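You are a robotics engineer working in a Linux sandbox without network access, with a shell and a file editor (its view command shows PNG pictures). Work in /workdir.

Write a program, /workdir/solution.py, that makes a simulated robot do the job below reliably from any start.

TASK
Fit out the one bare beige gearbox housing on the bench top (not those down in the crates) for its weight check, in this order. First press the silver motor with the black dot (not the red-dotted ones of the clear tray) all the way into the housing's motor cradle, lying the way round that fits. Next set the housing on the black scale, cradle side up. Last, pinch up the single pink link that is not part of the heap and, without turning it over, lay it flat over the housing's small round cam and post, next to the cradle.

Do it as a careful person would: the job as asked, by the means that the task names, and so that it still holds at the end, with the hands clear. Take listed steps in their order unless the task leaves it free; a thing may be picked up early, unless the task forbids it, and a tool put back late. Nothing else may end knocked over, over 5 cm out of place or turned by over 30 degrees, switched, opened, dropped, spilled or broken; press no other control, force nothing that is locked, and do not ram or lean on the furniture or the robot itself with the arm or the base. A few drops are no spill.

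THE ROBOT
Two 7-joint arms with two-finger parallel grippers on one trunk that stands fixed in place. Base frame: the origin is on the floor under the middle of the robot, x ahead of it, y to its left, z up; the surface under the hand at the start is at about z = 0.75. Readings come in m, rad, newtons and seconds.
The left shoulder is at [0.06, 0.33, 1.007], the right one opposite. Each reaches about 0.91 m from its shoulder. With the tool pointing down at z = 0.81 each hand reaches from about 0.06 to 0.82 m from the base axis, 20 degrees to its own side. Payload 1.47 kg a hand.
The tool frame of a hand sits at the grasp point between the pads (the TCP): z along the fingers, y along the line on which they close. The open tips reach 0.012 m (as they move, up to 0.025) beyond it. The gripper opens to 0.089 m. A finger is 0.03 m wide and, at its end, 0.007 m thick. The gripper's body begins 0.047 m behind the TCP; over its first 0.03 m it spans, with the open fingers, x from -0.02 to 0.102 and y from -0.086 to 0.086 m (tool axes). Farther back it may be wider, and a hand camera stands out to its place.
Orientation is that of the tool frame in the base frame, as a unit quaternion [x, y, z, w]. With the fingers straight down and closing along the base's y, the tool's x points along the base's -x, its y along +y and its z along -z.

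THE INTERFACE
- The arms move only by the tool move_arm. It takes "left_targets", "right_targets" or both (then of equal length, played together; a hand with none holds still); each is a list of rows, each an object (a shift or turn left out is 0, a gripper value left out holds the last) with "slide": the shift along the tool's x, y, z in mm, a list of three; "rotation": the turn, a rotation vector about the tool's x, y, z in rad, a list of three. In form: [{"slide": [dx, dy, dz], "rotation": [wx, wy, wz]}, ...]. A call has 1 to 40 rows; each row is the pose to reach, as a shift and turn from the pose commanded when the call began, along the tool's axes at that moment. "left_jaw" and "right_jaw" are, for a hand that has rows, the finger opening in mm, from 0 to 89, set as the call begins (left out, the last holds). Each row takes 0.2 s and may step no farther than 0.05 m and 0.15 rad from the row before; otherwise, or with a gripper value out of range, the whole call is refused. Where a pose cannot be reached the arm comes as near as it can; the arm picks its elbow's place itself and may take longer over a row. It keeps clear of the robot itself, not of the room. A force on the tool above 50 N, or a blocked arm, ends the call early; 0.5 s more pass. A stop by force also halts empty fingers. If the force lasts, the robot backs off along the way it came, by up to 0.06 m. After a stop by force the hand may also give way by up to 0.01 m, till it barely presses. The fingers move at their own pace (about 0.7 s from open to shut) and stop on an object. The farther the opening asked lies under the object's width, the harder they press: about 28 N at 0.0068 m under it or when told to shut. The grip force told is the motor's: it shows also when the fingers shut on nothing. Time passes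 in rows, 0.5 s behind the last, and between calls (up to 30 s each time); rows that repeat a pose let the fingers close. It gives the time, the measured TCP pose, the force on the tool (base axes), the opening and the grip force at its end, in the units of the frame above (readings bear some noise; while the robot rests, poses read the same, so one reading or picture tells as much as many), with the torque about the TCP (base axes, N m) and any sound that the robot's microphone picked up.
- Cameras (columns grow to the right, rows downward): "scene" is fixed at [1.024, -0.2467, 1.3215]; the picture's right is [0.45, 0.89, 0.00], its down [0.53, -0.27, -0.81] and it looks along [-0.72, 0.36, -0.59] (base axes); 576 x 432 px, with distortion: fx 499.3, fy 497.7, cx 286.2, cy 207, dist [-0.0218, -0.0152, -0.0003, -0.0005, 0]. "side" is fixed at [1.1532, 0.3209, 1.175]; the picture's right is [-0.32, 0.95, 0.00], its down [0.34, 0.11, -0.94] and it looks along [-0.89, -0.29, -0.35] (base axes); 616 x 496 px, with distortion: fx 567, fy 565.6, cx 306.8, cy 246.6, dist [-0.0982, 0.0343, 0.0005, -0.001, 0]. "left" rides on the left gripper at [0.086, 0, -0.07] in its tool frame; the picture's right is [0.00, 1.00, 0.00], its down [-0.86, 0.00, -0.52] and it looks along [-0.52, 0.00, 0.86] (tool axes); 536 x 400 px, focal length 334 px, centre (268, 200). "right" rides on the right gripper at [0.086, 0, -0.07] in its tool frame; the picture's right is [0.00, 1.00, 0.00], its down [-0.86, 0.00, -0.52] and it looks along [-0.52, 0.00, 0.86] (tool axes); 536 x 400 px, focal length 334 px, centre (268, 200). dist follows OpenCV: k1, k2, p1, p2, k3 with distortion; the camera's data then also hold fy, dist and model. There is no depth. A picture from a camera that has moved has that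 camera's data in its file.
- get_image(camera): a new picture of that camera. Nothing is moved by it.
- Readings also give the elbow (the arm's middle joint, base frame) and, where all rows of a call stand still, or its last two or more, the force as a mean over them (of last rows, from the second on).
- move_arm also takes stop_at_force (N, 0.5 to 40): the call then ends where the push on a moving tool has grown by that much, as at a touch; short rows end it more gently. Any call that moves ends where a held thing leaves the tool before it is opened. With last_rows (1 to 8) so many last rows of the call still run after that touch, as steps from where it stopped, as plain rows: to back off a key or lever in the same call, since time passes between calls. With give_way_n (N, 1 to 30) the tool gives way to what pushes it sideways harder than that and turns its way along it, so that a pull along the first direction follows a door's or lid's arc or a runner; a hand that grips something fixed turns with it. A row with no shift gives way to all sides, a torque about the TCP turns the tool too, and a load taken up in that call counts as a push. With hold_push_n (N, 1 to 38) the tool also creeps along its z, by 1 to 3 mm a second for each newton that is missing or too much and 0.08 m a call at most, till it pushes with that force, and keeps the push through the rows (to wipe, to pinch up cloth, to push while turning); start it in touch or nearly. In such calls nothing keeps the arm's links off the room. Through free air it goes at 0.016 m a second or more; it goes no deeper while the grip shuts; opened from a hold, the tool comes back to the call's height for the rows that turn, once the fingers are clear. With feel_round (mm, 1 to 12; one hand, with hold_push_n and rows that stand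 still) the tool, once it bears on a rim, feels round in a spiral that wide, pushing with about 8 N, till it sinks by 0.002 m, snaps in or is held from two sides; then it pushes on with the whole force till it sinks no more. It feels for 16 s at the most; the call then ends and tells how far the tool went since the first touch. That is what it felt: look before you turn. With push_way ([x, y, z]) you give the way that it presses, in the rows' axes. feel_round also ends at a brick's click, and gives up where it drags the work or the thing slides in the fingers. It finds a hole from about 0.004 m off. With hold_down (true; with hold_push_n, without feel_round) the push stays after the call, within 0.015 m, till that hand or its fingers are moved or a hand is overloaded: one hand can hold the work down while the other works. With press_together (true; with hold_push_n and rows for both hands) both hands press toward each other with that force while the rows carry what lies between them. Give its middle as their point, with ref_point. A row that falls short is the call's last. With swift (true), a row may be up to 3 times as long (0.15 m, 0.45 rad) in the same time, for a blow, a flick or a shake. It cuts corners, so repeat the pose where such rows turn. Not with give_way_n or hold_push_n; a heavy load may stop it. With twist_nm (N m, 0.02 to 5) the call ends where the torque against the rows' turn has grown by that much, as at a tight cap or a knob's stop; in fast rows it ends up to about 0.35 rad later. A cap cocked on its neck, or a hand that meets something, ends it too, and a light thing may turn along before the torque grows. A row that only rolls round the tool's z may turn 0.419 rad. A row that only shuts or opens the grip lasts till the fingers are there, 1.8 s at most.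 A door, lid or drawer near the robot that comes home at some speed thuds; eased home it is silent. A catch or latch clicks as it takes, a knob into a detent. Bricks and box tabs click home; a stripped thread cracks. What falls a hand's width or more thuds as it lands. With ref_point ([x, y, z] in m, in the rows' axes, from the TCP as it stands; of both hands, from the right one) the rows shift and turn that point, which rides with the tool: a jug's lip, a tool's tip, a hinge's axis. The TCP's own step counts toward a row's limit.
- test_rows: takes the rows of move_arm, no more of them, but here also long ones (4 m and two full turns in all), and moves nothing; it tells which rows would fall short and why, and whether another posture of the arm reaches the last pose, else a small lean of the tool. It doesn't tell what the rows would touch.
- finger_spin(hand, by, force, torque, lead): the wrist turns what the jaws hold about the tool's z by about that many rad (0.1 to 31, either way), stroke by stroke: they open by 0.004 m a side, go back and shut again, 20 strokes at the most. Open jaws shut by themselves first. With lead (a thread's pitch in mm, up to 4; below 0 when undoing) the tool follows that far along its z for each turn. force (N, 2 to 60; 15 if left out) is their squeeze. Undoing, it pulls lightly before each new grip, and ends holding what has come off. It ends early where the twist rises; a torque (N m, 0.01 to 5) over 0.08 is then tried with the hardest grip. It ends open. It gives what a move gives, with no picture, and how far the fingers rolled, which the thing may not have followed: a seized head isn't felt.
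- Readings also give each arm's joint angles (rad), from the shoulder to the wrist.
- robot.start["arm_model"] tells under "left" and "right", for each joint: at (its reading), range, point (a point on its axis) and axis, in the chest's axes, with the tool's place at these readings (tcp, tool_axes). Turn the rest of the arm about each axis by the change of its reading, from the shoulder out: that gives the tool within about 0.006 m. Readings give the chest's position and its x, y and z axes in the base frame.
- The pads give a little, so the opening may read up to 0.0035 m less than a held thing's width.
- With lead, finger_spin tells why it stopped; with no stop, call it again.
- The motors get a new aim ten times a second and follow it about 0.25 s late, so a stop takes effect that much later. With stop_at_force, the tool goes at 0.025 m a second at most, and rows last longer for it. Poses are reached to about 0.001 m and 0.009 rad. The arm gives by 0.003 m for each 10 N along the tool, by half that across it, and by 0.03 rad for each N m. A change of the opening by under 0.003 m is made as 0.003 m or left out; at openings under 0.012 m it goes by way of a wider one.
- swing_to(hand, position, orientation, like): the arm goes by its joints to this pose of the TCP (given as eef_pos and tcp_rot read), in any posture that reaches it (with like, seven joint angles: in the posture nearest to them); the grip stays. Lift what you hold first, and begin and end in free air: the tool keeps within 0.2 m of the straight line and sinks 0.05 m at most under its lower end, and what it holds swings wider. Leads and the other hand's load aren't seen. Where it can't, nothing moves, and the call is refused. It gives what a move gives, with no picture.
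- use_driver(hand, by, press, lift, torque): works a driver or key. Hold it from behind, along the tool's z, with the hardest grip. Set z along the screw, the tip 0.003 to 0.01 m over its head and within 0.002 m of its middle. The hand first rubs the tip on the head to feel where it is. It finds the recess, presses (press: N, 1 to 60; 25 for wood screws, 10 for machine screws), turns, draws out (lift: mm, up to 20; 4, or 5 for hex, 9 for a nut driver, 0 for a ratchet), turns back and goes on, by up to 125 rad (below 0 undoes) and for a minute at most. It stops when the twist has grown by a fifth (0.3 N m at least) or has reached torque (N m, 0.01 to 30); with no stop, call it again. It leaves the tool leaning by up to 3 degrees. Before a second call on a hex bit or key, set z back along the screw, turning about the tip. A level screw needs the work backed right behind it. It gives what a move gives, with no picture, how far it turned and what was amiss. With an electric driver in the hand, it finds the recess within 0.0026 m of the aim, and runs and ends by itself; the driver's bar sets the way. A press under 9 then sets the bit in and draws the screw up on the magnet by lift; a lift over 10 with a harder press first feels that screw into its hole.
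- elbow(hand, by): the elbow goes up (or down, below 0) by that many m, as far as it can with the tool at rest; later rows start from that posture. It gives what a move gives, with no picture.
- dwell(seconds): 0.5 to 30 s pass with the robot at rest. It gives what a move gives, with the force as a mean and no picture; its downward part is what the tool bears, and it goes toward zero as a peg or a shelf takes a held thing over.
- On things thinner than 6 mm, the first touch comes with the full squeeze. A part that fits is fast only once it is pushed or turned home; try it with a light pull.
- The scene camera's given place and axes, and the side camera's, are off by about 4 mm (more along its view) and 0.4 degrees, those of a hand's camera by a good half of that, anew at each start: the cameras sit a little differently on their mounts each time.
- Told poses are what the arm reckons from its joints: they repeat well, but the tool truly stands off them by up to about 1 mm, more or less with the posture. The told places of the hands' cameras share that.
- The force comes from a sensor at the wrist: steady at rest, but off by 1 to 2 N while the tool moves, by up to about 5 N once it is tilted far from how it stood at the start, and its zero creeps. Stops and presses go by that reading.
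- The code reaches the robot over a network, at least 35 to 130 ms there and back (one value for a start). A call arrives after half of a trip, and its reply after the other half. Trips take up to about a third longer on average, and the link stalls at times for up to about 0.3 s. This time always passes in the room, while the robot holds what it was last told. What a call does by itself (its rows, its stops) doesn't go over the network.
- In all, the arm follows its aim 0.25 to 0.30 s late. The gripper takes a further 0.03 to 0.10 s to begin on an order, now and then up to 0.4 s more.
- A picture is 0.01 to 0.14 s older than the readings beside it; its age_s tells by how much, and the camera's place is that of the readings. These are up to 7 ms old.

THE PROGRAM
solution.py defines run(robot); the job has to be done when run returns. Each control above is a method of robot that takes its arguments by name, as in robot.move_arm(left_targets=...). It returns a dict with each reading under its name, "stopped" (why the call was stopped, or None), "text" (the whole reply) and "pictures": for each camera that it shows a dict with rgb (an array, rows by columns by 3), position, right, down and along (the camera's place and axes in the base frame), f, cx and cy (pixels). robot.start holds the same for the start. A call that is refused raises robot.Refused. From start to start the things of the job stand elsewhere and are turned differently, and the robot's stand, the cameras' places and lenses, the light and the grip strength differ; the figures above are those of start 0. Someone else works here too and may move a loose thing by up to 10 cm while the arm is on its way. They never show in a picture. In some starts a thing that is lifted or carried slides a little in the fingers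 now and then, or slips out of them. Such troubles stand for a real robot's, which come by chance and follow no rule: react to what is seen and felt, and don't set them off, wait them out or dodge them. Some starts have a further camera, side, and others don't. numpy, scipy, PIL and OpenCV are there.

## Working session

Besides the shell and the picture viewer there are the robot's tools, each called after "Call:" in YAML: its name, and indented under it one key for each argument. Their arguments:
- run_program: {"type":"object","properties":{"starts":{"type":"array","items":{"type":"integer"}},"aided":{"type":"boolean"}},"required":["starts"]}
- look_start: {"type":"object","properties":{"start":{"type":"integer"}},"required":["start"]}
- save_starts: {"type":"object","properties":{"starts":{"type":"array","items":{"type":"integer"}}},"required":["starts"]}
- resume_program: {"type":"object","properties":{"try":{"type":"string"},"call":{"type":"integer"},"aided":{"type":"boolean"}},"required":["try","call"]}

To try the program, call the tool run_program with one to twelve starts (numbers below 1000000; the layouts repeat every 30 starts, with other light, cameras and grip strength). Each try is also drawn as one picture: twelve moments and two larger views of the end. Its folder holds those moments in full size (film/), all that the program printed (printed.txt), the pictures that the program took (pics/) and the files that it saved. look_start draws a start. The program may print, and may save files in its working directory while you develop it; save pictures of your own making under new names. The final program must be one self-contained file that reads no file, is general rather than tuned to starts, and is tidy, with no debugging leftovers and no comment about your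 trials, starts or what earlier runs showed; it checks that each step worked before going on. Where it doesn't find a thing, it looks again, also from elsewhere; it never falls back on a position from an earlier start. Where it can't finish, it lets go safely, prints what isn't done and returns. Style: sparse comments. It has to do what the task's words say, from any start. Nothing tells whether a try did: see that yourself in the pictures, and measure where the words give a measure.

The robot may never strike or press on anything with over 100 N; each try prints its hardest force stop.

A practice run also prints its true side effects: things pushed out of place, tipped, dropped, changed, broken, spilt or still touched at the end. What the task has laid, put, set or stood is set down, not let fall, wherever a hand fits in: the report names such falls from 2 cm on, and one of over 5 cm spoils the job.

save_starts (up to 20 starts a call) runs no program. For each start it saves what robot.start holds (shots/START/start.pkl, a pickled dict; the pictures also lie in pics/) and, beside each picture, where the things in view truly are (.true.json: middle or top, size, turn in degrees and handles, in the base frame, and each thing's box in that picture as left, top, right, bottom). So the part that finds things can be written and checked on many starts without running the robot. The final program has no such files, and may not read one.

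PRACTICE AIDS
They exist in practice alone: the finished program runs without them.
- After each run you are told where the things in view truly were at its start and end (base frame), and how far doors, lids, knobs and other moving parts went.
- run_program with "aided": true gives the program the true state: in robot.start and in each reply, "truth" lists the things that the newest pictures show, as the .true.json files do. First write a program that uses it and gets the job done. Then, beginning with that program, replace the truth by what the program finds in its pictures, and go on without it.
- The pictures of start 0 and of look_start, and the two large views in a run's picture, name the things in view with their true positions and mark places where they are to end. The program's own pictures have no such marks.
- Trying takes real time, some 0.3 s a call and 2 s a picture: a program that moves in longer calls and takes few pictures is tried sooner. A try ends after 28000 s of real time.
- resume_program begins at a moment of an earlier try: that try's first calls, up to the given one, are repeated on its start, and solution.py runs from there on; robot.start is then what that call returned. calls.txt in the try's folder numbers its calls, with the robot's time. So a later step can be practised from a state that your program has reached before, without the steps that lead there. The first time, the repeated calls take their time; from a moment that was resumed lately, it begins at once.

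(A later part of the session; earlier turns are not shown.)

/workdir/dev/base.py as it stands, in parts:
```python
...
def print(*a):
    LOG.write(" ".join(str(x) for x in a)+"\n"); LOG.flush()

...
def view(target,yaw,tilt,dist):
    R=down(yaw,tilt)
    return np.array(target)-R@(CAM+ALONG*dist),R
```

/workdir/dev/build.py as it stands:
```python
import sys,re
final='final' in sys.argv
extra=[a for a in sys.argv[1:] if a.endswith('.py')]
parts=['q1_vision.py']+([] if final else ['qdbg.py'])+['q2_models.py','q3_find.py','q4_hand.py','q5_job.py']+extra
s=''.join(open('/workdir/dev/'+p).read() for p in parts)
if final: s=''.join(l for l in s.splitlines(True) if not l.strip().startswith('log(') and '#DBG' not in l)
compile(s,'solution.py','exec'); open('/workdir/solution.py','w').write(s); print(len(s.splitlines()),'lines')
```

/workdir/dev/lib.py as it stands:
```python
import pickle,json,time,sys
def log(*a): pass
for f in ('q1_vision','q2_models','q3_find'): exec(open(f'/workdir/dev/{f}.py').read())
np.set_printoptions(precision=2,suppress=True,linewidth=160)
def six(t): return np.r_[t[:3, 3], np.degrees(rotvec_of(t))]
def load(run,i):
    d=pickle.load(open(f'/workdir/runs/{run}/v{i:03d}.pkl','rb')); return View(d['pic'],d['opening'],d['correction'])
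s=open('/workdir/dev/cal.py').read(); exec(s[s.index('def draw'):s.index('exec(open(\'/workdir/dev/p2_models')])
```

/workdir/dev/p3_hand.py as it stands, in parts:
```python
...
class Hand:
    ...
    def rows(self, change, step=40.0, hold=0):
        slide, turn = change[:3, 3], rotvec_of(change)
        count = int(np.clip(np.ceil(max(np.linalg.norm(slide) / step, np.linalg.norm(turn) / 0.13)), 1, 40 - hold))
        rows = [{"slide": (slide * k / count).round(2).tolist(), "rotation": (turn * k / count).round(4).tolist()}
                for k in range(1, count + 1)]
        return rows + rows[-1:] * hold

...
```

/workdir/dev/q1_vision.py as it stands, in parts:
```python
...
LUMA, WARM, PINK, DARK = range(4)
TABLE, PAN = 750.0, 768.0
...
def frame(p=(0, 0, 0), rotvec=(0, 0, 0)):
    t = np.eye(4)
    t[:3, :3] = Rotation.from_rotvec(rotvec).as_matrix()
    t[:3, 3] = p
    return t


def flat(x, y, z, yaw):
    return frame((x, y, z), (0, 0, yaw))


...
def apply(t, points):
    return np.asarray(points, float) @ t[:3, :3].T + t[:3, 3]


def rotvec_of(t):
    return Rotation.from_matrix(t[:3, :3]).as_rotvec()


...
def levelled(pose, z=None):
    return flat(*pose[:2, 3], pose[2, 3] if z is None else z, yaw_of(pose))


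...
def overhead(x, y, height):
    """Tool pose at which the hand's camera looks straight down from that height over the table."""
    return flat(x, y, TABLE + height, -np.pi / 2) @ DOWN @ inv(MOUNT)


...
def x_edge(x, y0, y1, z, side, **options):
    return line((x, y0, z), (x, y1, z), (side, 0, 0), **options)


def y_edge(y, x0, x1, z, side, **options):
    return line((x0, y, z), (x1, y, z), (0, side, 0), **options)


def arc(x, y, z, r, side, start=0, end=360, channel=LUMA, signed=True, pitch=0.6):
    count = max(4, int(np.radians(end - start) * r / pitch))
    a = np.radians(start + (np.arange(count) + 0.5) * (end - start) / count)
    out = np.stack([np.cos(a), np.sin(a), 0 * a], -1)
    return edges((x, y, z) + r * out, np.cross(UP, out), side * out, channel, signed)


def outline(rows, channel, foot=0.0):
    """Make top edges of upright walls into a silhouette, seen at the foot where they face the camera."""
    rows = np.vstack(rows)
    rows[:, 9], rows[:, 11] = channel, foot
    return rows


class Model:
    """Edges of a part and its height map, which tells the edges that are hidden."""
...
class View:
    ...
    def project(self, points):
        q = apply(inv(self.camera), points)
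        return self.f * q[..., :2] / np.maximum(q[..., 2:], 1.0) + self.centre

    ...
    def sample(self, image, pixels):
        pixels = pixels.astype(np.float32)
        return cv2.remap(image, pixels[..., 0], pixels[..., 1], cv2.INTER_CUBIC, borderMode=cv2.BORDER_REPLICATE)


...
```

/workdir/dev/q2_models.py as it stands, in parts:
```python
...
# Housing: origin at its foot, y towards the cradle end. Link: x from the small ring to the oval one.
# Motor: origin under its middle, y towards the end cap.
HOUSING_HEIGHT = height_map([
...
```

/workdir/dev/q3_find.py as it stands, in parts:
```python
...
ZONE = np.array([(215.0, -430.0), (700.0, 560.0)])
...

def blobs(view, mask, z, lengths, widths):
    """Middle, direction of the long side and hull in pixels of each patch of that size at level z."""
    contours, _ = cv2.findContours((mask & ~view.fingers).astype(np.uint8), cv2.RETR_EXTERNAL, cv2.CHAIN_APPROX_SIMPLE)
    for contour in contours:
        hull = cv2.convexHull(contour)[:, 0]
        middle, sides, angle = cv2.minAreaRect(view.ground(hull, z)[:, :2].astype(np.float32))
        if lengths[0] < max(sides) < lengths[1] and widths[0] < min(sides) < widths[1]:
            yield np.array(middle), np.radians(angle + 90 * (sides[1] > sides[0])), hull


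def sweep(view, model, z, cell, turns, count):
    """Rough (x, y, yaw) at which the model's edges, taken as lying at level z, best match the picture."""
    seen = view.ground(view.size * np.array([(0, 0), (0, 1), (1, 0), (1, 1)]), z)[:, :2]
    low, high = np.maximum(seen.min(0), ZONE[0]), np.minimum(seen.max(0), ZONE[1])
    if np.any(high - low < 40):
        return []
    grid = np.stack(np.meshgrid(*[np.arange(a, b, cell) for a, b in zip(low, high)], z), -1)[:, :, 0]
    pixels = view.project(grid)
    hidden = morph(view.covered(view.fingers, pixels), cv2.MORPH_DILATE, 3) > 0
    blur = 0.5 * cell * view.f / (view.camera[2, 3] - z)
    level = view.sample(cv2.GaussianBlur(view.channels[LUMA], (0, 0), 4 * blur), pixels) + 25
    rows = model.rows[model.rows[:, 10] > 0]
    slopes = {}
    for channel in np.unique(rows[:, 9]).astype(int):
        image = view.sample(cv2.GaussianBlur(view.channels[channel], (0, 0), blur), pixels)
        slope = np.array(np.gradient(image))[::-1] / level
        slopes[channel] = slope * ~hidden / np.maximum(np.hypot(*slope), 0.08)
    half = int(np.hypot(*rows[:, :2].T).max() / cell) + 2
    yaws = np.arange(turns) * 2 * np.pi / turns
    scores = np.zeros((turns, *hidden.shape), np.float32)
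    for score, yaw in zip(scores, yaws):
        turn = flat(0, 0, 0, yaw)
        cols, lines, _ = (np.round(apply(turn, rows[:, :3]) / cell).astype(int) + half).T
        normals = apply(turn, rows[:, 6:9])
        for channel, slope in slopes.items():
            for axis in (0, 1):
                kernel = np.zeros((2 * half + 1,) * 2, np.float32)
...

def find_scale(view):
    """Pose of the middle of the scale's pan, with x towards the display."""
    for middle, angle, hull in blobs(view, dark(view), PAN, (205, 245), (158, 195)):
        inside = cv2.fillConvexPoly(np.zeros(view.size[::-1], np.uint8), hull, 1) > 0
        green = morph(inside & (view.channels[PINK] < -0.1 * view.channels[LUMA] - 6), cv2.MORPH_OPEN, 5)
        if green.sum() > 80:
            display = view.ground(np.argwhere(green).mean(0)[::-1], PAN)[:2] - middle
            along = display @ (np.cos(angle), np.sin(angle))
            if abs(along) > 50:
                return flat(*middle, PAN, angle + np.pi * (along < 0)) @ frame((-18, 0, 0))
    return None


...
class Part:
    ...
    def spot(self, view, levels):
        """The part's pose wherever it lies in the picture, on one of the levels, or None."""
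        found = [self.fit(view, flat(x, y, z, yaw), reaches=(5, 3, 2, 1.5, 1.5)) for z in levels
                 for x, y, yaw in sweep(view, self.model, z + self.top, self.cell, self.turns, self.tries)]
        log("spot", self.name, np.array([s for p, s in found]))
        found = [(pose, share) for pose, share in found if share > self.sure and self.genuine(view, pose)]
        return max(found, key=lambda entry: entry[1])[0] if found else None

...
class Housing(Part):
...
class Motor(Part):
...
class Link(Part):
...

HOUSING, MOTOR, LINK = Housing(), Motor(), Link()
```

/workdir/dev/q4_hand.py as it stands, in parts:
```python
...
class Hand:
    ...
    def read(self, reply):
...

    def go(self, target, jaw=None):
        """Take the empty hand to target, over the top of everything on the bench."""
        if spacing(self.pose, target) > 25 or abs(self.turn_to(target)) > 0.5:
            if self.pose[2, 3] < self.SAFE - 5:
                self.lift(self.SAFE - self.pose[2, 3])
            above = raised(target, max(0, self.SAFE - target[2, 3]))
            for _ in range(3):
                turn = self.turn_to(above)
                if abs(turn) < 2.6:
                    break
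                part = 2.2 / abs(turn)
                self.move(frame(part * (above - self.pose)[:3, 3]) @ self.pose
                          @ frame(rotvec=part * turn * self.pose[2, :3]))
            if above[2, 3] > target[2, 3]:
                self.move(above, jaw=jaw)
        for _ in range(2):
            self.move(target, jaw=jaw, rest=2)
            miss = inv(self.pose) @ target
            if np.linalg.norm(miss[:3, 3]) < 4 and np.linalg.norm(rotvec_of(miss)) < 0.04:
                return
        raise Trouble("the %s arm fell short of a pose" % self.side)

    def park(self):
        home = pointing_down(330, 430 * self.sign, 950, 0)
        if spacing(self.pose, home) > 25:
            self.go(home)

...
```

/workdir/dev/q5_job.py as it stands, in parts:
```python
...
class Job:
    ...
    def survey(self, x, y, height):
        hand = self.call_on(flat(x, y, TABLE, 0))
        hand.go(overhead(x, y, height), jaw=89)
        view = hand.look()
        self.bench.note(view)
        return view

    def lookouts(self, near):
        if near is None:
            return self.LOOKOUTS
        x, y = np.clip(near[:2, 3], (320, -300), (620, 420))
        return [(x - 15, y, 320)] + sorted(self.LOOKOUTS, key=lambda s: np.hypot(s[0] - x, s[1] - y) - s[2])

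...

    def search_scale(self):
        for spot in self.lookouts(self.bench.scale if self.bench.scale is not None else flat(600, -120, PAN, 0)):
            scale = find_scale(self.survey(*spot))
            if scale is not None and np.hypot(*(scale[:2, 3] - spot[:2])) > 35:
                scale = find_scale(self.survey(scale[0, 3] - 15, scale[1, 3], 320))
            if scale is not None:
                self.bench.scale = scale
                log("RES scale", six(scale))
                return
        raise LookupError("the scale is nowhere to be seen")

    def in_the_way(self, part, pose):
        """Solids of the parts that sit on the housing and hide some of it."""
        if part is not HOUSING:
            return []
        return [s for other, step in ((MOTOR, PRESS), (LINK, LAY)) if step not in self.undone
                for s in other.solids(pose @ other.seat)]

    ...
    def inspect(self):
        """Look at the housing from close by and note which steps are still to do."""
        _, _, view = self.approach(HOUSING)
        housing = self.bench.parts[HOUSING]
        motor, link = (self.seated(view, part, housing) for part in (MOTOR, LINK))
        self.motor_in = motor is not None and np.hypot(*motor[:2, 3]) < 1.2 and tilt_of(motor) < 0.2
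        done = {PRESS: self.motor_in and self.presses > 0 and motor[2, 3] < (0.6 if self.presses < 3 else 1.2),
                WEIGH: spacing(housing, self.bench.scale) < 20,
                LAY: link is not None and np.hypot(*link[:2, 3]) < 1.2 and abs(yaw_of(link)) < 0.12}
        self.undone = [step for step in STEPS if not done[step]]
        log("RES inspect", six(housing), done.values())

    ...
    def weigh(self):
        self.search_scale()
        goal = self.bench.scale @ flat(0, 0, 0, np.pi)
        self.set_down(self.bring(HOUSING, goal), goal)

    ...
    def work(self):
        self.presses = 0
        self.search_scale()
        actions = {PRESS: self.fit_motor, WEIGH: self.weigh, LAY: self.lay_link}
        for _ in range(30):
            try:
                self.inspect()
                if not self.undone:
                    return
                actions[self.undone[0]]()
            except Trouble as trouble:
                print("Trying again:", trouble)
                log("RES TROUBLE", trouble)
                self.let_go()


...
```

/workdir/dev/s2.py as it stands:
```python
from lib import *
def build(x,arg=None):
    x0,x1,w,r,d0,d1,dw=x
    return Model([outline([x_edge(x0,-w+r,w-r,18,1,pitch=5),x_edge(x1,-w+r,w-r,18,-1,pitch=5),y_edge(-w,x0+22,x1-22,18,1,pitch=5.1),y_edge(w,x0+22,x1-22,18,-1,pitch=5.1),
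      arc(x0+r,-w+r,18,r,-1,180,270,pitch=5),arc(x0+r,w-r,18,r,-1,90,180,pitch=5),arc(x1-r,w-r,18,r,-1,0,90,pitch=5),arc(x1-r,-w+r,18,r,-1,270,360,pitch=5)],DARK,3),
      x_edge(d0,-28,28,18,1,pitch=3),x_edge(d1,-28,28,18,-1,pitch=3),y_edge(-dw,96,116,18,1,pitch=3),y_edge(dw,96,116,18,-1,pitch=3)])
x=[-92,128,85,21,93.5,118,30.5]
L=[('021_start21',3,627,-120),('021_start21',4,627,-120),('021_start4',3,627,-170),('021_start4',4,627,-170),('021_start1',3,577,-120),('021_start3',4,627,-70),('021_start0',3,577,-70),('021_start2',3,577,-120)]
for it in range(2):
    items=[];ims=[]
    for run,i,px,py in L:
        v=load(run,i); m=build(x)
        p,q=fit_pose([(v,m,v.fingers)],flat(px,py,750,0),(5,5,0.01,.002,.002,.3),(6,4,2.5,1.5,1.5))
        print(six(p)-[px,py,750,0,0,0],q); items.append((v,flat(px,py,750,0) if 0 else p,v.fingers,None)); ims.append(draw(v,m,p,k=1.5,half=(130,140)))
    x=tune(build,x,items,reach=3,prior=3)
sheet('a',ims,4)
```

```bash
cd /workdir/dev; sed -i 's/,18,1,pitch=5/,15.3,1,pitch=5/g; s/,18,-1,pitch=5/,15.3,-1,pitch=5/g; s/,18,r,-1/,15.3,r,-1/g' s2.py; sed -i 's/range(2)/range(3)/' s2.py; python s2.py
```

```text
[ 0.05 -0.23 -0.    0.    0.04  0.08] 0.6716846
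[-0.38  0.2  -0.   -0.01 -0.   -0.02] 0.7751938
[ 0.43  1.64  0.   -0.03 -0.04 -0.4 ] 0.7222222
[ 0.38  1.42  0.    0.01 -0.01 -0.37] 0.56536067
[-0.61  0.55  0.   -0.01  0.01 -0.05] 0.7878788
[ 0.86  1.03  0.   -0.02 -0.   -0.02] 0.6919192
[ 0.15  0.55  0.   -0.03 -0.   -0.05] 0.7431694
[ 0.17 -0.2  -0.    0.    0.02 -0.06] 0.78151697
med err px 0.123 {0: -92.0, 1: 128.12, 2: 84.99, 3: 20.46, 4: 91.99, 5: 116.48, 6: 30.29}
[-0.09 -0.25 -0.    0.02  0.08  0.12] 0.83124363
[-0.36  0.21 -0.   -0.01 -0.   -0.02] 0.7752921
[ 0.44  1.62  0.   -0.   -0.03 -0.44] 0.9141143
[ 0.77  1.61  0.   -0.02 -0.04 -0.54] 0.84343433
[-0.67  0.53  0.    0.01  0.   -0.08] 0.9848485
[ 0.91  1.05  0.    0.   -0.03 -0.03] 0.9191919
[ 0.17  0.55  0.   -0.    0.02 -0.08] 0.9508197
[ 0.03 -0.2  -0.   -0.    0.02 -0.06] 0.9747475
med err px 0.134 {0: -92.01, 1: 128.2, 2: 85.01, 3: 20.63, 4: 91.94, 5: 116.5, 6: 30.27}
[-0.13 -0.25 -0.    0.02  0.08  0.13] 0.8367961
[-0.36  0.2  -0.   -0.02 -0.   -0.01] 0.7854476
[ 0.45  1.62  0.    0.   -0.02 -0.45] 0.9141414
[ 0.78  1.63  0.   -0.02 -0.04 -0.55] 0.8484849
[-0.68  0.53  0.    0.02  0.03 -0.08] 0.9848485
[ 0.94  1.04  0.    0.   -0.03 -0.02] 0.93434346
[ 0.15  0.55 -0.   -0.    0.02 -0.08] 0.9508197
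[ 0.   -0.2  -0.    0.    0.01 -0.06] 0.97745067
med err px 0.135 {0: -92.01, 1: 128.22, 2: 85.01, 3: 20.64, 4: 91.93, 5: 116.51, 6: 30.27}
```

```bash
cd /workdir/dev; python - <<'E'
s=open('q2_models.py').read()
s=s.replace("# Motor: origin under its middle, y towards the end cap.","# Motor: origin under its middle, y towards the end cap. Scale: under the pan, x towards the display.")
s+='''
SCALE_MODEL = Model([
    outline([x_edge(-92, -62, 62, 15.3, 1, pitch=5), x_edge(128.2, -62, 62, 15.3, -1, pitch=5),
             y_edge(-85, -70, 106, 15.3, 1, pitch=5), y_edge(85, -70, 106, 15.3, -1, pitch=5),
             *[arc(x, y, 15.3, 20.6, -1, a, a + 90, pitch=5) for x, y, a in
               ((107.6, 64.4, 0), (-71.4, 64.4, 90), (-71.4, -64.4, 180), (107.6, -64.4, 270))]], DARK, 3),
    x_edge(91.9, -28, 28, 18, 1, pitch=3), x_edge(116.5, -28, 28, 18, -1, pitch=3),
    y_edge(-30.3, 95, 114, 18, 1, pitch=3), y_edge(30.3, 95, 114, 18, -1, pitch=3)])
'''
open('q2_models.py','w').write(s)
s=open('q3_find.py').read()
a=s.index("def blobs"); b=s.index("def sweep"); s=s[:a]+s[b:]
a=s.index("def find_scale"); b=s.index("LYING ="); s=s[:a]+s[b:]
s=s.replace('''HOUSING, MOTOR, LINK = Housing(), Motor(), Link()''','''class Scale(Part):
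    name, model = "scale", SCALE_MODEL
    top, cell, turns, tries = 15.3, 3.0, 120, 3
    least_shown, sure = 0.7, 0.6

    def genuine(self, view, pose):
        """Its display is at the end where the pose has it."""
        spots = [(x, y, 18) for x in (95, 113) for y in (-27, -14, 0, 14, 27)]
        luma = [view.sample(view.channels[LUMA], view.project(apply(pose, points))[None])
                for points in (spots, np.add(spots, (0, 0, 0)) * (-1, 1, 1) + (36, 0, 0))]
        return np.median(luma[0]) > 2 * np.median(luma[1])


HOUSING, MOTOR, LINK, SCALE = Housing(), Motor(), Link(), Scale()''')
open('q3_find.py','w').write(s)
E
cat > s3.py <<'E'
from lib import *
import glob
def log(*a): print('   ',*a)
for run,px,py in [('021_start21',627,-120),('021_start4',627,-170)]:
    for f in sorted(glob.glob('../runs/%s/v*.pkl'%run))[2:14]:
        i=int(f[-7:-4]); v=load(run,i); t=time.time()
        p=SCALE.spot(v,[750]); print(run,i,v.camera[:3,3].round(),None if p is None else six(p)-[px,py,750,0,0,0],round(time.time()-t,1))
E
python s3.py
```

```text
021_start21 3 [ 586. -120. 1067.] [-0.1  -0.21 -0.55  0.    0.03  0.1 ] 0.7
021_start21 4 [ 539. -200. 1088.] None 0.8
021_start21 5 [570. -60. 988.] None 0.6
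021_start21 6 [379. 164. 894.] None 0.6
021_start21 7 [379. 164. 894.] None 0.6
021_start21 8 [ 541.   61. 1086.] None 0.8
021_start21 9 [ 401.  -80. 1086.] None 0.8
021_start21 10 [ 570. -222.  988.] None 0.6
021_start21 11 [450. -59. 988.] None 0.6
021_start21 12 [ 450. -221.  987.] None 0.6
021_start21 13 [571. 101. 987.] None 0.6
021_start21 14 [ 400.  150. 1087.] None 0.8
021_start4 3 [ 589. -119. 1064.] None 0.7
021_start4 4 [ 613. -169. 1065.] [ 0.52  1.68  1.04  0.05 -0.   -0.46] 0.7
021_start4 5 [379. 164. 895.] None 0.6
021_start4 6 [379. 164. 895.] None 0.6
021_start4 7 [ 400.  147. 1092.] None 0.8
021_start4 8 [479. 201. 875.] None 0.6
021_start4 9 [ 401.  149. 1092.] None 0.8
021_start4 10 [ 489. -107.  879.] None 0.6
021_start4 11 [ 491. -108.  854.] None 0.5
021_start4 12 [542. -19. 858.] None 0.6
021_start4 13 [547. 109. 858.] None 0.5
021_start4 14 [504. 216. 876.] None 0.7
```

```bash
cd /workdir/dev; python - <<'E'
s=open('q3_find.py').read()
a=s.index('        """Its display is at the end'); b=s.index("HOUSING, MOTOR, LINK, SCALE =")
s=s[:a]+'''        """Its display is paler than its other end."""
        lines = [[(x, y, PAN - TABLE) for y in range(-27, 28, 9)] for x in (114, -78)]
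        display, other_end = np.median(view.sample(view.channels[LUMA], view.project(apply(pose, lines))), 1)
        return display > 2 * other_end


'''+s[b:]
s=s.replace('''    low, high = np.maximum(seen.min(0), ZONE[0]), np.minimum(seen.max(0), ZONE[1])
''','''    radius = np.hypot(*model.rows[:, :2].T).max()
    low, high = np.maximum(seen.min(0), ZONE[0] - radius), np.minimum(seen.max(0), ZONE[1] + radius)
''')
s=s.replace("    half = int(np.hypot(*rows[:, :2].T).max() / cell) + 2\n","    half = int(radius / cell) + 2\n")
open('q3_find.py','w').write(s)

s=open('q4_hand.py').read()
s=s.replace('''    def go(self, target, jaw=None):
        """Take the empty hand to target, over the top of everything on the bench."""''','''    def go(self, target, jaw=None, exact=True):
        """Take the empty hand to target, over the top of everything on the bench."""''')
s=s.replace('''            if np.linalg.norm(miss[:3, 3]) < 4 and np.linalg.norm(rotvec_of(miss)) < 0.04:
''','''            if not exact or np.linalg.norm(miss[:3, 3]) < 4 and np.linalg.norm(rotvec_of(miss)) < 0.04:
''')
s=s.replace("            self.go(home)","            self.go(home, exact=False)")
open('q4_hand.py','w').write(s)

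s=open('q5_job.py').read()
s=s.replace("hand.go(overhead(x, y, height), jaw=89)","hand.go(overhead(x, y, height), jaw=89, exact=False)")
a=s.index("    def search_scale"); b=s.index("    def in_the_way")
s=s[:a]+'''    def search_scale(self):
        near = flat(600, -120, TABLE, 0) if self.bench.scale is None else self.bench.scale
        for spot in self.lookouts(near @ frame((40, 0, 0))):
            scale = SCALE.spot(self.survey(*spot), [TABLE])
            if scale is not None:
                self.bench.scale = levelled(scale, TABLE)
                log("RES scale", six(scale))
                return
        raise LookupError("the scale is nowhere to be seen")

'''+s[b:]
s=s.replace("x, y = np.clip(near[:2, 3], (320, -300), (620, 420))","x, y = np.clip(near[:2, 3], (320, -300), (640, 420))")
s=s.replace("goal = self.bench.scale @ flat(0, 0, 0, np.pi)","goal = self.bench.scale @ flat(0, 0, PAN - TABLE, np.pi)")
s=s.replace("LAY: link is not None and np.hypot(*link[:2, 3]) < 1.2","LAY: link is not None and np.hypot(*link[:2, 3]) < 2")
s=s.replace("for _ in range(30):\n            try:","for _ in range(12):\n            try:")
open('q5_job.py','w').write(s)
E
python s3.py | grep -v None; python build.py
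```

```text
021_start21 4 [ 539. -200. 1088.] [-11.65   0.19   0.01  -0.     0.     0.02] 0.9
021_start4 3 [ 589. -119. 1064.] [ 0.43  1.65  0.2   0.02 -0.   -0.45] 0.8
021_start4 4 [ 613. -169. 1065.] [ 0.52  1.68  1.03  0.05  0.   -0.46] 0.8
1119 lines
```

Call:
run_program:
  starts: [21,5,6,7,8,9,10,11]

```text
start 21: the program ran to its end; ended at 258 s after 214 calls; force stops 0; side effects: none; picture: runs/022_start21/film.png
truly, at the start (base frame, m): bare housing middle [0.427, 0.103, 0.761], turned 70.0 degrees; parts scale pan top [0.627, -0.12, 0.768], turned 90.0 degrees; crank link middle [0.414, -0.025, 0.752], turned -150.0 degrees; cam and post top [0.417, 0.122, 0.765], turned 70.0 degrees; reject dish middle [0.59, 0.085, 0.762], turned 90.0 degrees; marker pen middle [0.66, 0.08, 0.759], turned 102.0 degrees; black-dotted motor middle [0.493, 0.03, 0.757], turned 90.0 degrees; toy motor middle [0.775, 0.132, 0.772], turned 92.0 degrees; toy motor middle [0.775, 0.107, 0.772], turned 91.0 degrees; toy motor middle [0.776, 0.082, 0.772], turned 93.0 degrees; toy motor middle [0.817, 0.158, 0.772], turned 91.0 degrees; toy motor middle [0.777, 0.057, 0.772], turned 92.0 degrees; toy motor middle [0.818, 0.133, 0.772], turned 92.0 degrees; toy motor middle [0.818, 0.108, 0.772], turned 91.0 degrees; toy motor middle [0.819, 0.083, 0.772], turned 93.0 degrees; parts scale middle [0.645, -0.12, 0.759], turned 90.0 degrees
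truly, at the end (base frame, m): bare housing middle [0.627, -0.119, 0.779], turned 180.0 degrees; parts scale pan top [0.627, -0.12, 0.768], turned 90.0 degrees; crank link middle [0.614, -0.135, 0.785], turned 180.0 degrees; cam and post top [0.613, -0.134, 0.783], turned 180.0 degrees; black-dotted motor middle [0.643, -0.155, 0.777], turned 180.0 degrees; parts scale middle [0.645, -0.12, 0.759], turned 90.0 degrees; parts scale tare button middle [0.731, -0.065, 0.769], slid to -0.0 (shut 0.0, open 0.002); rubber stamp middle [0.7, -0.27, 0.789], turned -180.0 degrees; piece counter middle [0.8, -0.035, 0.759], turned 90.0 degrees; count key middle [0.818, -0.044, 0.768], slid to -0.0 (shut 0.0, open 0.002); marker pen middle [0.66, 0.08, 0.759], turned 102.0 degrees; reject dish middle [0.59, 0.085, 0.762], turned 90.0 degrees; zero key middle [0.818, -0.02, 0.768], slid to -0.0 (shut 0.0, open 0.002); toy motor middle [0.777, 0.057, 0.772], turned 92.0 degrees; toy motor middle [0.776, 0.082, 0.772], turned 93.0 degrees; toy motor middle [0.82, 0.058, 0.772], turned 92.0 degrees
truly, parts that move: parts scale tare button slides from 0 (shut) to 2 (open) mm: -0 at the start, -0 to -0 on the way, -0 at the end; count key slides from 0 (shut) to 2 (open) mm: -0 at the start, -0 to -0 on the way, -0 at the end; zero key slides from 0 (shut) to 2 (open) mm: -0 at the start, -0 to -0 on the way, -0 at the end
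Trying again: the link shifted in the fingers
Trying again: the link shifted in the fingers

start 5: the program ran to its end; ended at 208 s after 164 calls; force stops 0; side effects: none; picture: runs/022_start5/film.png
truly, at the start (base frame, m): bare housing middle [0.448, 0.116, 0.761], turned -9.0 degrees; parts scale pan top [0.627, -0.12, 0.768], turned 90.0 degrees; crank link middle [0.5, -0.086, 0.752], turned -48.0 degrees; cam and post top [0.465, 0.129, 0.765], turned -9.0 degrees; black-dotted motor middle [0.493, 0.03, 0.757], turned 90.0 degrees; parts scale middle [0.645, -0.12, 0.759], turned 90.0 degrees; reject dish middle [0.59, 0.085, 0.762], turned 90.0 degrees; rubber stamp middle [0.7, -0.27, 0.789], turned -180.0 degrees; parts scale tare button middle [0.731, -0.065, 0.769], slid to -0.0 (shut 0.0, open 0.002); marker pen middle [0.66, 0.08, 0.759], turned 102.0 degrees; ink pad middle [0.625, -0.375, 0.758], turned 90.0 degrees; piece counter middle [0.8, -0.035, 0.759], turned 90.0 degrees; toy motor middle [0.777, 0.056, 0.772], turned 91.0 degrees; contact arm middle [0.856, -0.15, 0.826], turned to 100.0 degrees (shut -4.0, open 100.0); count key middle [0.818, -0.044, 0.768], slid to -0.0 (shut 0.0, open 0.002)
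truly, at the end (base frame, m): bare housing middle [0.627, -0.119, 0.779], turned -180.0 degrees; parts scale pan top [0.627, -0.12, 0.768], turned 90.0 degrees; crank link middle [0.613, -0.135, 0.785], turned -180.0 degrees; cam and post top [0.612, -0.134, 0.783], turned -180.0 degrees; black-dotted motor middle [0.643, -0.155, 0.777], turned -180.0 degrees; parts scale middle [0.645, -0.12, 0.759], turned 90.0 degrees; parts scale tare button middle [0.731, -0.065, 0.769], slid to -0.0 (shut 0.0, open 0.002); rubber stamp middle [0.7, -0.27, 0.789], turned -180.0 degrees; piece counter middle [0.8, -0.035, 0.759], turned 90.0 degrees; contact arm middle [0.856, -0.15, 0.826], turned to 100.0 degrees (shut -4.0, open 100.0); count key middle [0.818, -0.044, 0.768], slid to -0.0 (shut 0.0, open 0.002); marker pen middle [0.66, 0.08, 0.759], turned 102.0 degrees; reject dish middle [0.59, 0.085, 0.762], turned 90.0 degrees; zero key middle [0.818, -0.02, 0.768], slid to -0.0 (shut 0.0, open 0.002); toy motor middle [0.777, 0.056, 0.772], turned 91.0 degrees; toy motor middle [0.776, 0.081, 0.772], turned 92.0 degrees
truly, parts that move: parts scale tare button slides from 0 (shut) to 2 (open) mm: -0 at the start, -0 to -0 on the way, -0 at the end; contact arm turns from -4 (shut) to 100 (open) degrees: 100 at the start, 100 to 100 on the way, 100 at the end; count key slides from 0 (shut) to 2 (open) mm: -0 at the start, -0 to -0 on the way, -0 at the end; zero key slides from 0 (shut) to 2 (open) mm: -0 at the start, -0 to -0 on the way, -0 at the end

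start 6: the program ran to its end; ended at 226 s after 163 calls; force stops 0; side effects: none; picture: runs/022_start6/film.png
truly, at the start (base frame, m): bare housing middle [0.325, 0.175, 0.761], turned 163.0 degrees; parts scale pan top [0.577, -0.12, 0.768], turned 90.0 degrees; crank link middle [0.377, -0.031, 0.752], turned -118.0 degrees; cam and post top [0.307, 0.164, 0.765], turned 163.0 degrees; parts scale middle [0.595, -0.12, 0.759], turned 90.0 degrees; black-dotted motor middle [0.443, 0.03, 0.757], turned 90.0 degrees; reject dish middle [0.54, 0.085, 0.762], turned 90.0 degrees; marker pen middle [0.61, 0.08, 0.759], turned 102.0 degrees; parts scale tare button middle [0.681, -0.065, 0.769], slid to -0.0 (shut 0.0, open 0.002); rubber stamp middle [0.65, -0.27, 0.789], turned -180.0 degrees; toy motor middle [0.725, 0.131, 0.772], turned 92.0 degrees; toy motor middle [0.725, 0.106, 0.772], turned 91.0 degrees; ink pad middle [0.575, -0.375, 0.758], turned 90.0 degrees; toy motor middle [0.726, 0.081, 0.772], turned 92.0 degrees; toy motor middle [0.727, 0.056, 0.772], turned 91.0 degrees; toy motor middle [0.767, 0.157, 0.772], turned 90.0 degrees
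truly, at the end (base frame, m): bare housing middle [0.577, -0.118, 0.779], turned -180.0 degrees; parts scale pan top [0.577, -0.12, 0.768], turned 90.0 degrees; crank link middle [0.563, -0.134, 0.785], turned -180.0 degrees; cam and post top [0.563, -0.134, 0.783], turned -180.0 degrees; black-dotted motor middle [0.593, -0.154, 0.777], turned -180.0 degrees; parts scale middle [0.595, -0.12, 0.759], turned 90.0 degrees; parts scale tare button middle [0.681, -0.065, 0.769], slid to -0.0 (shut 0.0, open 0.002); rubber stamp middle [0.65, -0.27, 0.789], turned -180.0 degrees; piece counter middle [0.75, -0.035, 0.759], turned 90.0 degrees; contact arm middle [0.806, -0.15, 0.826], turned to 100.0 degrees (shut -4.0, open 100.0); count key middle [0.768, -0.044, 0.768], slid to -0.0 (shut 0.0, open 0.002); marker pen middle [0.61, 0.08, 0.759], turned 102.0 degrees; reject dish middle [0.54, 0.085, 0.762], turned 90.0 degrees; toy motor middle [0.727, 0.056, 0.772], turned 91.0 degrees; toy motor middle [0.726, 0.081, 0.772], turned 92.0 degrees; toy motor middle [0.77, 0.057, 0.772], turned 91.0 degrees
truly, parts that move: parts scale tare button slides from 0 (shut) to 2 (open) mm: -0 at the start, -0 to -0 on the way, -0 at the end; contact arm turns from -4 (shut) to 100 (open) degrees: 100 at the start, 100 to 100 on the way, 100 at the end; count key slides from 0 (shut) to 2 (open) mm: -0 at the start, -0 to -0 on the way, -0 at the end; zero key slides from 0 (shut) to 2 (open) mm: -0 at the start, -0 to -0 on the way, -0 at the end

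start 7: the program ran to its end; ended at 355 s after 359 calls; force stops 0; side effects: none; picture: runs/022_start7/film.png
truly, at the start (base frame, m): bare housing middle [0.438, 0.165, 0.761], turned -33.0 degrees; parts scale pan top [0.577, -0.17, 0.768], turned 90.0 degrees; crank link middle [0.404, -0.102, 0.752], turned 112.0 degrees; cam and post top [0.458, 0.17, 0.765], turned -33.0 degrees; parts scale middle [0.595, -0.17, 0.759], turned 90.0 degrees; parts scale tare button middle [0.681, -0.115, 0.769], slid to -0.0 (shut 0.0, open 0.002); rubber stamp middle [0.65, -0.32, 0.789], turned -180.0 degrees; contact arm middle [0.806, -0.2, 0.826], turned to 100.0 degrees (shut -4.0, open 100.0); piece counter middle [0.75, -0.085, 0.759], turned 90.0 degrees; count key middle [0.768, -0.094, 0.768], slid to -0.0 (shut 0.0, open 0.002); zero key middle [0.768, -0.07, 0.768], slid to -0.0 (shut 0.0, open 0.002); reject dish middle [0.54, 0.035, 0.762], turned 90.0 degrees; marker pen middle [0.61, 0.03, 0.759], turned 102.0 degrees; toy motor middle [0.727, 0.007, 0.772], turned 92.0 degrees; black-dotted motor middle [0.443, -0.02, 0.757], turned 90.0 degrees; ink pad middle [0.575, -0.425, 0.758], turned 90.0 degrees
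truly, at the end (base frame, m): bare housing middle [0.576, -0.169, 0.779], turned 180.0 degrees; parts scale pan top [0.577, -0.17, 0.768], turned 90.0 degrees; crank link middle [0.562, -0.185, 0.785], turned 180.0 degrees; cam and post top [0.561, -0.184, 0.783], turned 180.0 degrees; black-dotted motor middle [0.591, -0.205, 0.777], turned 180.0 degrees; parts scale middle [0.595, -0.17, 0.759], turned 90.0 degrees; parts scale tare button middle [0.681, -0.115, 0.769], slid to -0.0 (shut 0.0, open 0.002); rubber stamp middle [0.65, -0.32, 0.789], turned -180.0 degrees; piece counter middle [0.75, -0.085, 0.759], turned 90.0 degrees; contact arm middle [0.806, -0.2, 0.826], turned to 100.0 degrees (shut -4.0, open 100.0); count key middle [0.768, -0.094, 0.768], slid to -0.0 (shut 0.0, open 0.002); marker pen middle [0.61, 0.03, 0.759], turned 102.0 degrees; reject dish middle [0.54, 0.035, 0.762], turned 90.0 degrees; zero key middle [0.768, -0.07, 0.768], slid to -0.0 (shut 0.0, open 0.002); toy motor middle [0.727, 0.007, 0.772], turned 92.0 degrees; toy motor middle [0.726, 0.032, 0.772], turned 93.0 degrees
truly, parts that move: parts scale tare button slides from 0 (shut) to 2 (open) mm: -0 at the start, -0 to -0 on the way, -0 at the end; contact arm turns from -4 (shut) to 100 (open) degrees: 100 at the start, 100 to 100 on the way, 100 at the end; count key slides from 0 (shut) to 2 (open) mm: -0 at the start, -0 to -0 on the way, -0 at the end; zero key slides from 0 (shut) to 2 (open) mm: -0 at the start, -0 to -0 on the way, -0 at the end
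Trying again: the housing left the fingers
Trying again: the housing left the fingers

start 8: the program ran to its end; ended at 312 s after 303 calls; force stops 0; side effects: none; picture: runs/022_start8/film.png
truly, at the start (base frame, m): bare housing middle [0.435, 0.239, 0.761], turned 121.0 degrees; parts scale pan top [0.577, -0.12, 0.768], turned 90.0 degrees; crank link middle [0.43, -0.008, 0.752], turned -16.0 degrees; cam and post top [0.414, 0.243, 0.765], turned 121.0 degrees; black-dotted motor middle [0.443, 0.03, 0.757], turned 90.0 degrees; parts scale middle [0.595, -0.12, 0.759], turned 90.0 degrees; reject dish middle [0.54, 0.085, 0.762], turned 90.0 degrees; parts scale tare button middle [0.681, -0.065, 0.769], slid to -0.0 (shut 0.0, open 0.002); marker pen middle [0.61, 0.08, 0.759], turned 102.0 degrees; rubber stamp middle [0.65, -0.27, 0.789], turned -180.0 degrees; motor cover middle [0.682, 0.5, 0.756], turned 165.0 degrees; toy motor middle [0.727, 0.056, 0.772], turned 91.0 degrees; piece counter middle [0.75, -0.035, 0.759], turned 90.0 degrees; contact arm middle [0.806, -0.15, 0.826], turned to 100.0 degrees (shut -4.0, open 100.0); toy motor middle [0.726, 0.081, 0.772], turned 92.0 degrees; count key middle [0.768, -0.044, 0.768], slid to -0.0 (shut 0.0, open 0.002)
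truly, at the end (base frame, m): bare housing middle [0.578, -0.119, 0.779], turned -180.0 degrees; parts scale pan top [0.577, -0.12, 0.768], turned 90.0 degrees; crank link middle [0.564, -0.135, 0.785], turned -179.0 degrees; cam and post top [0.563, -0.134, 0.783], turned -180.0 degrees; black-dotted motor middle [0.593, -0.155, 0.777], turned -180.0 degrees; parts scale middle [0.595, -0.12, 0.759], turned 90.0 degrees; parts scale tare button middle [0.681, -0.065, 0.769], slid to -0.0 (shut 0.0, open 0.002); rubber stamp middle [0.65, -0.27, 0.789], turned -180.0 degrees; piece counter middle [0.75, -0.035, 0.759], turned 90.0 degrees; contact arm middle [0.806, -0.15, 0.826], turned to 100.0 degrees (shut -4.0, open 100.0); count key middle [0.768, -0.044, 0.768], slid to -0.0 (shut 0.0, open 0.002); marker pen middle [0.61, 0.08, 0.759], turned 102.0 degrees; reject dish middle [0.54, 0.085, 0.762], turned 90.0 degrees; toy motor middle [0.727, 0.056, 0.772], turned 91.0 degrees; toy motor middle [0.726, 0.081, 0.772], turned 92.0 degrees; toy motor middle [0.77, 0.057, 0.772], turned 91.0 degrees
truly, parts that move: parts scale tare button slides from 0 (shut) to 2 (open) mm: -0 at the start, -0 to -0 on the way, -0 at the end; contact arm turns from -4 (shut) to 100 (open) degrees: 100 at the start, 100 to 100 on the way, 100 at the end; count key slides from 0 (shut) to 2 (open) mm: -0 at the start, -0 to -0 on the way, -0 at the end; zero key slides from 0 (shut) to 2 (open) mm: -0 at the start, -0 to -0 on the way, -0 at the end
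Trying again: the motor left the fingers

start 9: the program ran to its end; ended at 227 s after 172 calls; force stops 0; side effects: none; picture: runs/022_start9/film.png
truly, at the start (base frame, m): bare housing middle [0.388, 0.149, 0.761], turned -54.0 degrees; parts scale pan top [0.577, -0.12, 0.768], turned 90.0 degrees; crank link middle [0.382, -0.077, 0.752], turned -139.0 degrees; cam and post top [0.41, 0.146, 0.765], turned -54.0 degrees; parts scale middle [0.595, -0.12, 0.759], turned 90.0 degrees; toy motor middle [0.725, 0.131, 0.772], turned 92.0 degrees; marker pen middle [0.61, 0.08, 0.759], turned 102.0 degrees; reject dish middle [0.54, 0.085, 0.762], turned 90.0 degrees; black-dotted motor middle [0.443, 0.03, 0.757], turned 90.0 degrees; toy motor middle [0.767, 0.157, 0.772], turned 90.0 degrees; toy motor middle [0.725, 0.106, 0.772], turned 91.0 degrees; toy motor middle [0.768, 0.132, 0.772], turned 92.0 degrees; toy motor middle [0.726, 0.081, 0.772], turned 92.0 degrees; toy motor middle [0.809, 0.183, 0.772], turned 90.0 degrees; toy motor middle [0.768, 0.107, 0.772], turned 91.0 degrees; toy motor middle [0.81, 0.158, 0.772], turned 92.0 degrees
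truly, at the end (base frame, m): bare housing middle [0.576, -0.12, 0.779], turned -180.0 degrees; parts scale pan top [0.577, -0.12, 0.768], turned 90.0 degrees; crank link middle [0.563, -0.137, 0.785], turned -179.0 degrees; cam and post top [0.562, -0.136, 0.783], turned -180.0 degrees; black-dotted motor middle [0.592, -0.156, 0.777], turned -180.0 degrees; parts scale middle [0.595, -0.12, 0.759], turned 90.0 degrees; parts scale tare button middle [0.681, -0.065, 0.769], slid to -0.0 (shut 0.0, open 0.002); rubber stamp middle [0.65, -0.27, 0.789], turned -180.0 degrees; piece counter middle [0.75, -0.035, 0.759], turned 90.0 degrees; contact arm middle [0.806, -0.15, 0.826], turned to 100.0 degrees (shut -4.0, open 100.0); count key middle [0.768, -0.044, 0.768], slid to -0.0 (shut 0.0, open 0.002); marker pen middle [0.61, 0.08, 0.759], turned 102.0 degrees; reject dish middle [0.54, 0.085, 0.762], turned 90.0 degrees; zero key middle [0.768, -0.02, 0.768], slid to -0.0 (shut 0.0, open 0.002); toy motor middle [0.727, 0.056, 0.772], turned 91.0 degrees; toy motor middle [0.726, 0.081, 0.772], turned 92.0 degrees
truly, parts that move: parts scale tare button slides from 0 (shut) to 2 (open) mm: -0 at the start, -0 to -0 on the way, -0 at the end; contact arm turns from -4 (shut) to 100 (open) degrees: 100 at the start, 100 to 100 on the way, 100 at the end; count key slides from 0 (shut) to 2 (open) mm: -0 at the start, -0 to -0 on the way, -0 at the end; zero key slides from 0 (shut) to 2 (open) mm: -0 at the start, -0 to -0 on the way, -0 at the end

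start 10: the program ran to its end; ended at 245 s after 174 calls; force stops 0; side effects: none; picture: runs/022_start10/film.png
truly, at the start (base frame, m): bare housing middle [0.314, 0.194, 0.761], turned -66.0 degrees; parts scale pan top [0.577, -0.07, 0.768], turned 90.0 degrees; crank link middle [0.439, 0.04, 0.752], turned -23.0 degrees; cam and post top [0.334, 0.187, 0.765], turned -66.0 degrees; parts scale middle [0.595, -0.07, 0.759], turned 90.0 degrees; parts scale tare button middle [0.681, -0.015, 0.769], slid to -0.0 (shut 0.0, open 0.002); rubber stamp middle [0.65, -0.22, 0.789], turned -180.0 degrees; black-dotted motor middle [0.443, 0.08, 0.757], turned 90.0 degrees; reject dish middle [0.54, 0.135, 0.762], turned 90.0 degrees; marker pen middle [0.61, 0.13, 0.759], turned 102.0 degrees; contact arm middle [0.806, -0.1, 0.826], turned to 100.0 degrees (shut -4.0, open 100.0); piece counter middle [0.75, 0.015, 0.759], turned 90.0 degrees; ink pad middle [0.575, -0.325, 0.758], turned 90.0 degrees; count key middle [0.768, 0.006, 0.768], slid to -0.0 (shut 0.0, open 0.002); zero key middle [0.768, 0.03, 0.768], slid to -0.0 (shut 0.0, open 0.002); toy motor middle [0.727, 0.107, 0.772], turned 92.0 degrees
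truly, at the end (base frame, m): bare housing middle [0.576, -0.069, 0.779], turned -180.0 degrees; parts scale pan top [0.577, -0.07, 0.768], turned 90.0 degrees; crank link middle [0.562, -0.086, 0.785], turned -180.0 degrees; cam and post top [0.561, -0.085, 0.783], turned -180.0 degrees; black-dotted motor middle [0.592, -0.105, 0.777], turned -180.0 degrees; parts scale middle [0.595, -0.07, 0.759], turned 90.0 degrees; parts scale tare button middle [0.681, -0.015, 0.769], slid to -0.0 (shut 0.0, open 0.002); rubber stamp middle [0.65, -0.22, 0.789], turned -180.0 degrees; piece counter middle [0.75, 0.015, 0.759], turned 90.0 degrees; contact arm middle [0.806, -0.1, 0.826], turned to 100.0 degrees (shut -4.0, open 100.0); count key middle [0.768, 0.006, 0.768], slid to -0.0 (shut 0.0, open 0.002); marker pen middle [0.61, 0.13, 0.759], turned 102.0 degrees; reject dish middle [0.54, 0.135, 0.762], turned 90.0 degrees; zero key middle [0.768, 0.03, 0.768], slid to -0.0 (shut 0.0, open 0.002); toy motor middle [0.727, 0.107, 0.772], turned 92.0 degrees; toy motor middle [0.726, 0.132, 0.772], turned 93.0 degrees
truly, parts that move: parts scale tare button slides from 0 (shut) to 2 (open) mm: -0 at the start, -0 to -0 on the way, -0 at the end; contact arm turns from -4 (shut) to 100 (open) degrees: 100 at the start, 100 to 100 on the way, 100 at the end; count key slides from 0 (shut) to 2 (open) mm: -0 at the start, -0 to -0 on the way, -0 at the end; zero key slides from 0 (shut) to 2 (open) mm: -0 at the start, -0 to -0 on the way, -0 at the end

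start 11: the program ran to its end; ended at 243 s after 191 calls; force stops 0; side effects: none; picture: runs/022_start11/film.png
truly, at the start (base frame, m): bare housing middle [0.468, 0.232, 0.761], turned 44.0 degrees; parts scale pan top [0.577, -0.12, 0.768], turned 90.0 degrees; crank link middle [0.338, -0.072, 0.752], turned -4.0 degrees; cam and post top [0.468, 0.253, 0.765], turned 44.0 degrees; parts scale middle [0.595, -0.12, 0.759], turned 90.0 degrees; parts scale tare button middle [0.681, -0.065, 0.769], slid to -0.0 (shut 0.0, open 0.002); rubber stamp middle [0.65, -0.27, 0.789], turned -180.0 degrees; contact arm middle [0.806, -0.15, 0.826], turned to 100.0 degrees (shut -4.0, open 100.0); count key middle [0.768, -0.044, 0.768], slid to -0.0 (shut 0.0, open 0.002); piece counter middle [0.75, -0.035, 0.759], turned 90.0 degrees; zero key middle [0.768, -0.02, 0.768], slid to -0.0 (shut 0.0, open 0.002); toy motor middle [0.727, 0.057, 0.772], turned 92.0 degrees; marker pen middle [0.61, 0.08, 0.759], turned 102.0 degrees; motor tester middle [0.85, -0.12, 0.781], turned 90.0 degrees; toy motor middle [0.726, 0.082, 0.772], turned 93.0 degrees; toy motor middle [0.77, 0.058, 0.772], turned 92.0 degrees
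truly, at the end (base frame, m): bare housing middle [0.578, -0.119, 0.779], turned -179.0 degrees; parts scale pan top [0.577, -0.12, 0.768], turned 90.0 degrees; crank link middle [0.564, -0.136, 0.785], turned -179.0 degrees; cam and post top [0.563, -0.135, 0.783], turned -179.0 degrees; black-dotted motor middle [0.594, -0.155, 0.777], turned -180.0 degrees; parts scale middle [0.595, -0.12, 0.759], turned 90.0 degrees; parts scale tare button middle [0.681, -0.065, 0.769], slid to -0.0 (shut 0.0, open 0.002); rubber stamp middle [0.65, -0.27, 0.789], turned -180.0 degrees; piece counter middle [0.75, -0.035, 0.759], turned 90.0 degrees; contact arm middle [0.806, -0.15, 0.826], turned to 100.0 degrees (shut -4.0, open 100.0); count key middle [0.768, -0.044, 0.768], slid to -0.0 (shut 0.0, open 0.002); marker pen middle [0.61, 0.08, 0.759], turned 102.0 degrees; reject dish middle [0.54, 0.085, 0.762], turned 90.0 degrees; zero key middle [0.768, -0.02, 0.768], slid to -0.0 (shut 0.0, open 0.002); toy motor middle [0.727, 0.057, 0.772], turned 92.0 degrees; toy motor middle [0.726, 0.082, 0.772], turned 93.0 degrees
truly, parts that move: parts scale tare button slides from 0 (shut) to 2 (open) mm: -0 at the start, -0 to -0 on the way, -0 at the end; contact arm turns from -4 (shut) to 100 (open) degrees: 100 at the start, 100 to 100 on the way, 100 at the end; count key slides from 0 (shut) to 2 (open) mm: -0 at the start, -0 to -0 on the way, -0 at the end; zero key slides from 0 (shut) to 2 (open) mm: -0 at the start, -0 to -0 on the way, -0 at the end
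```

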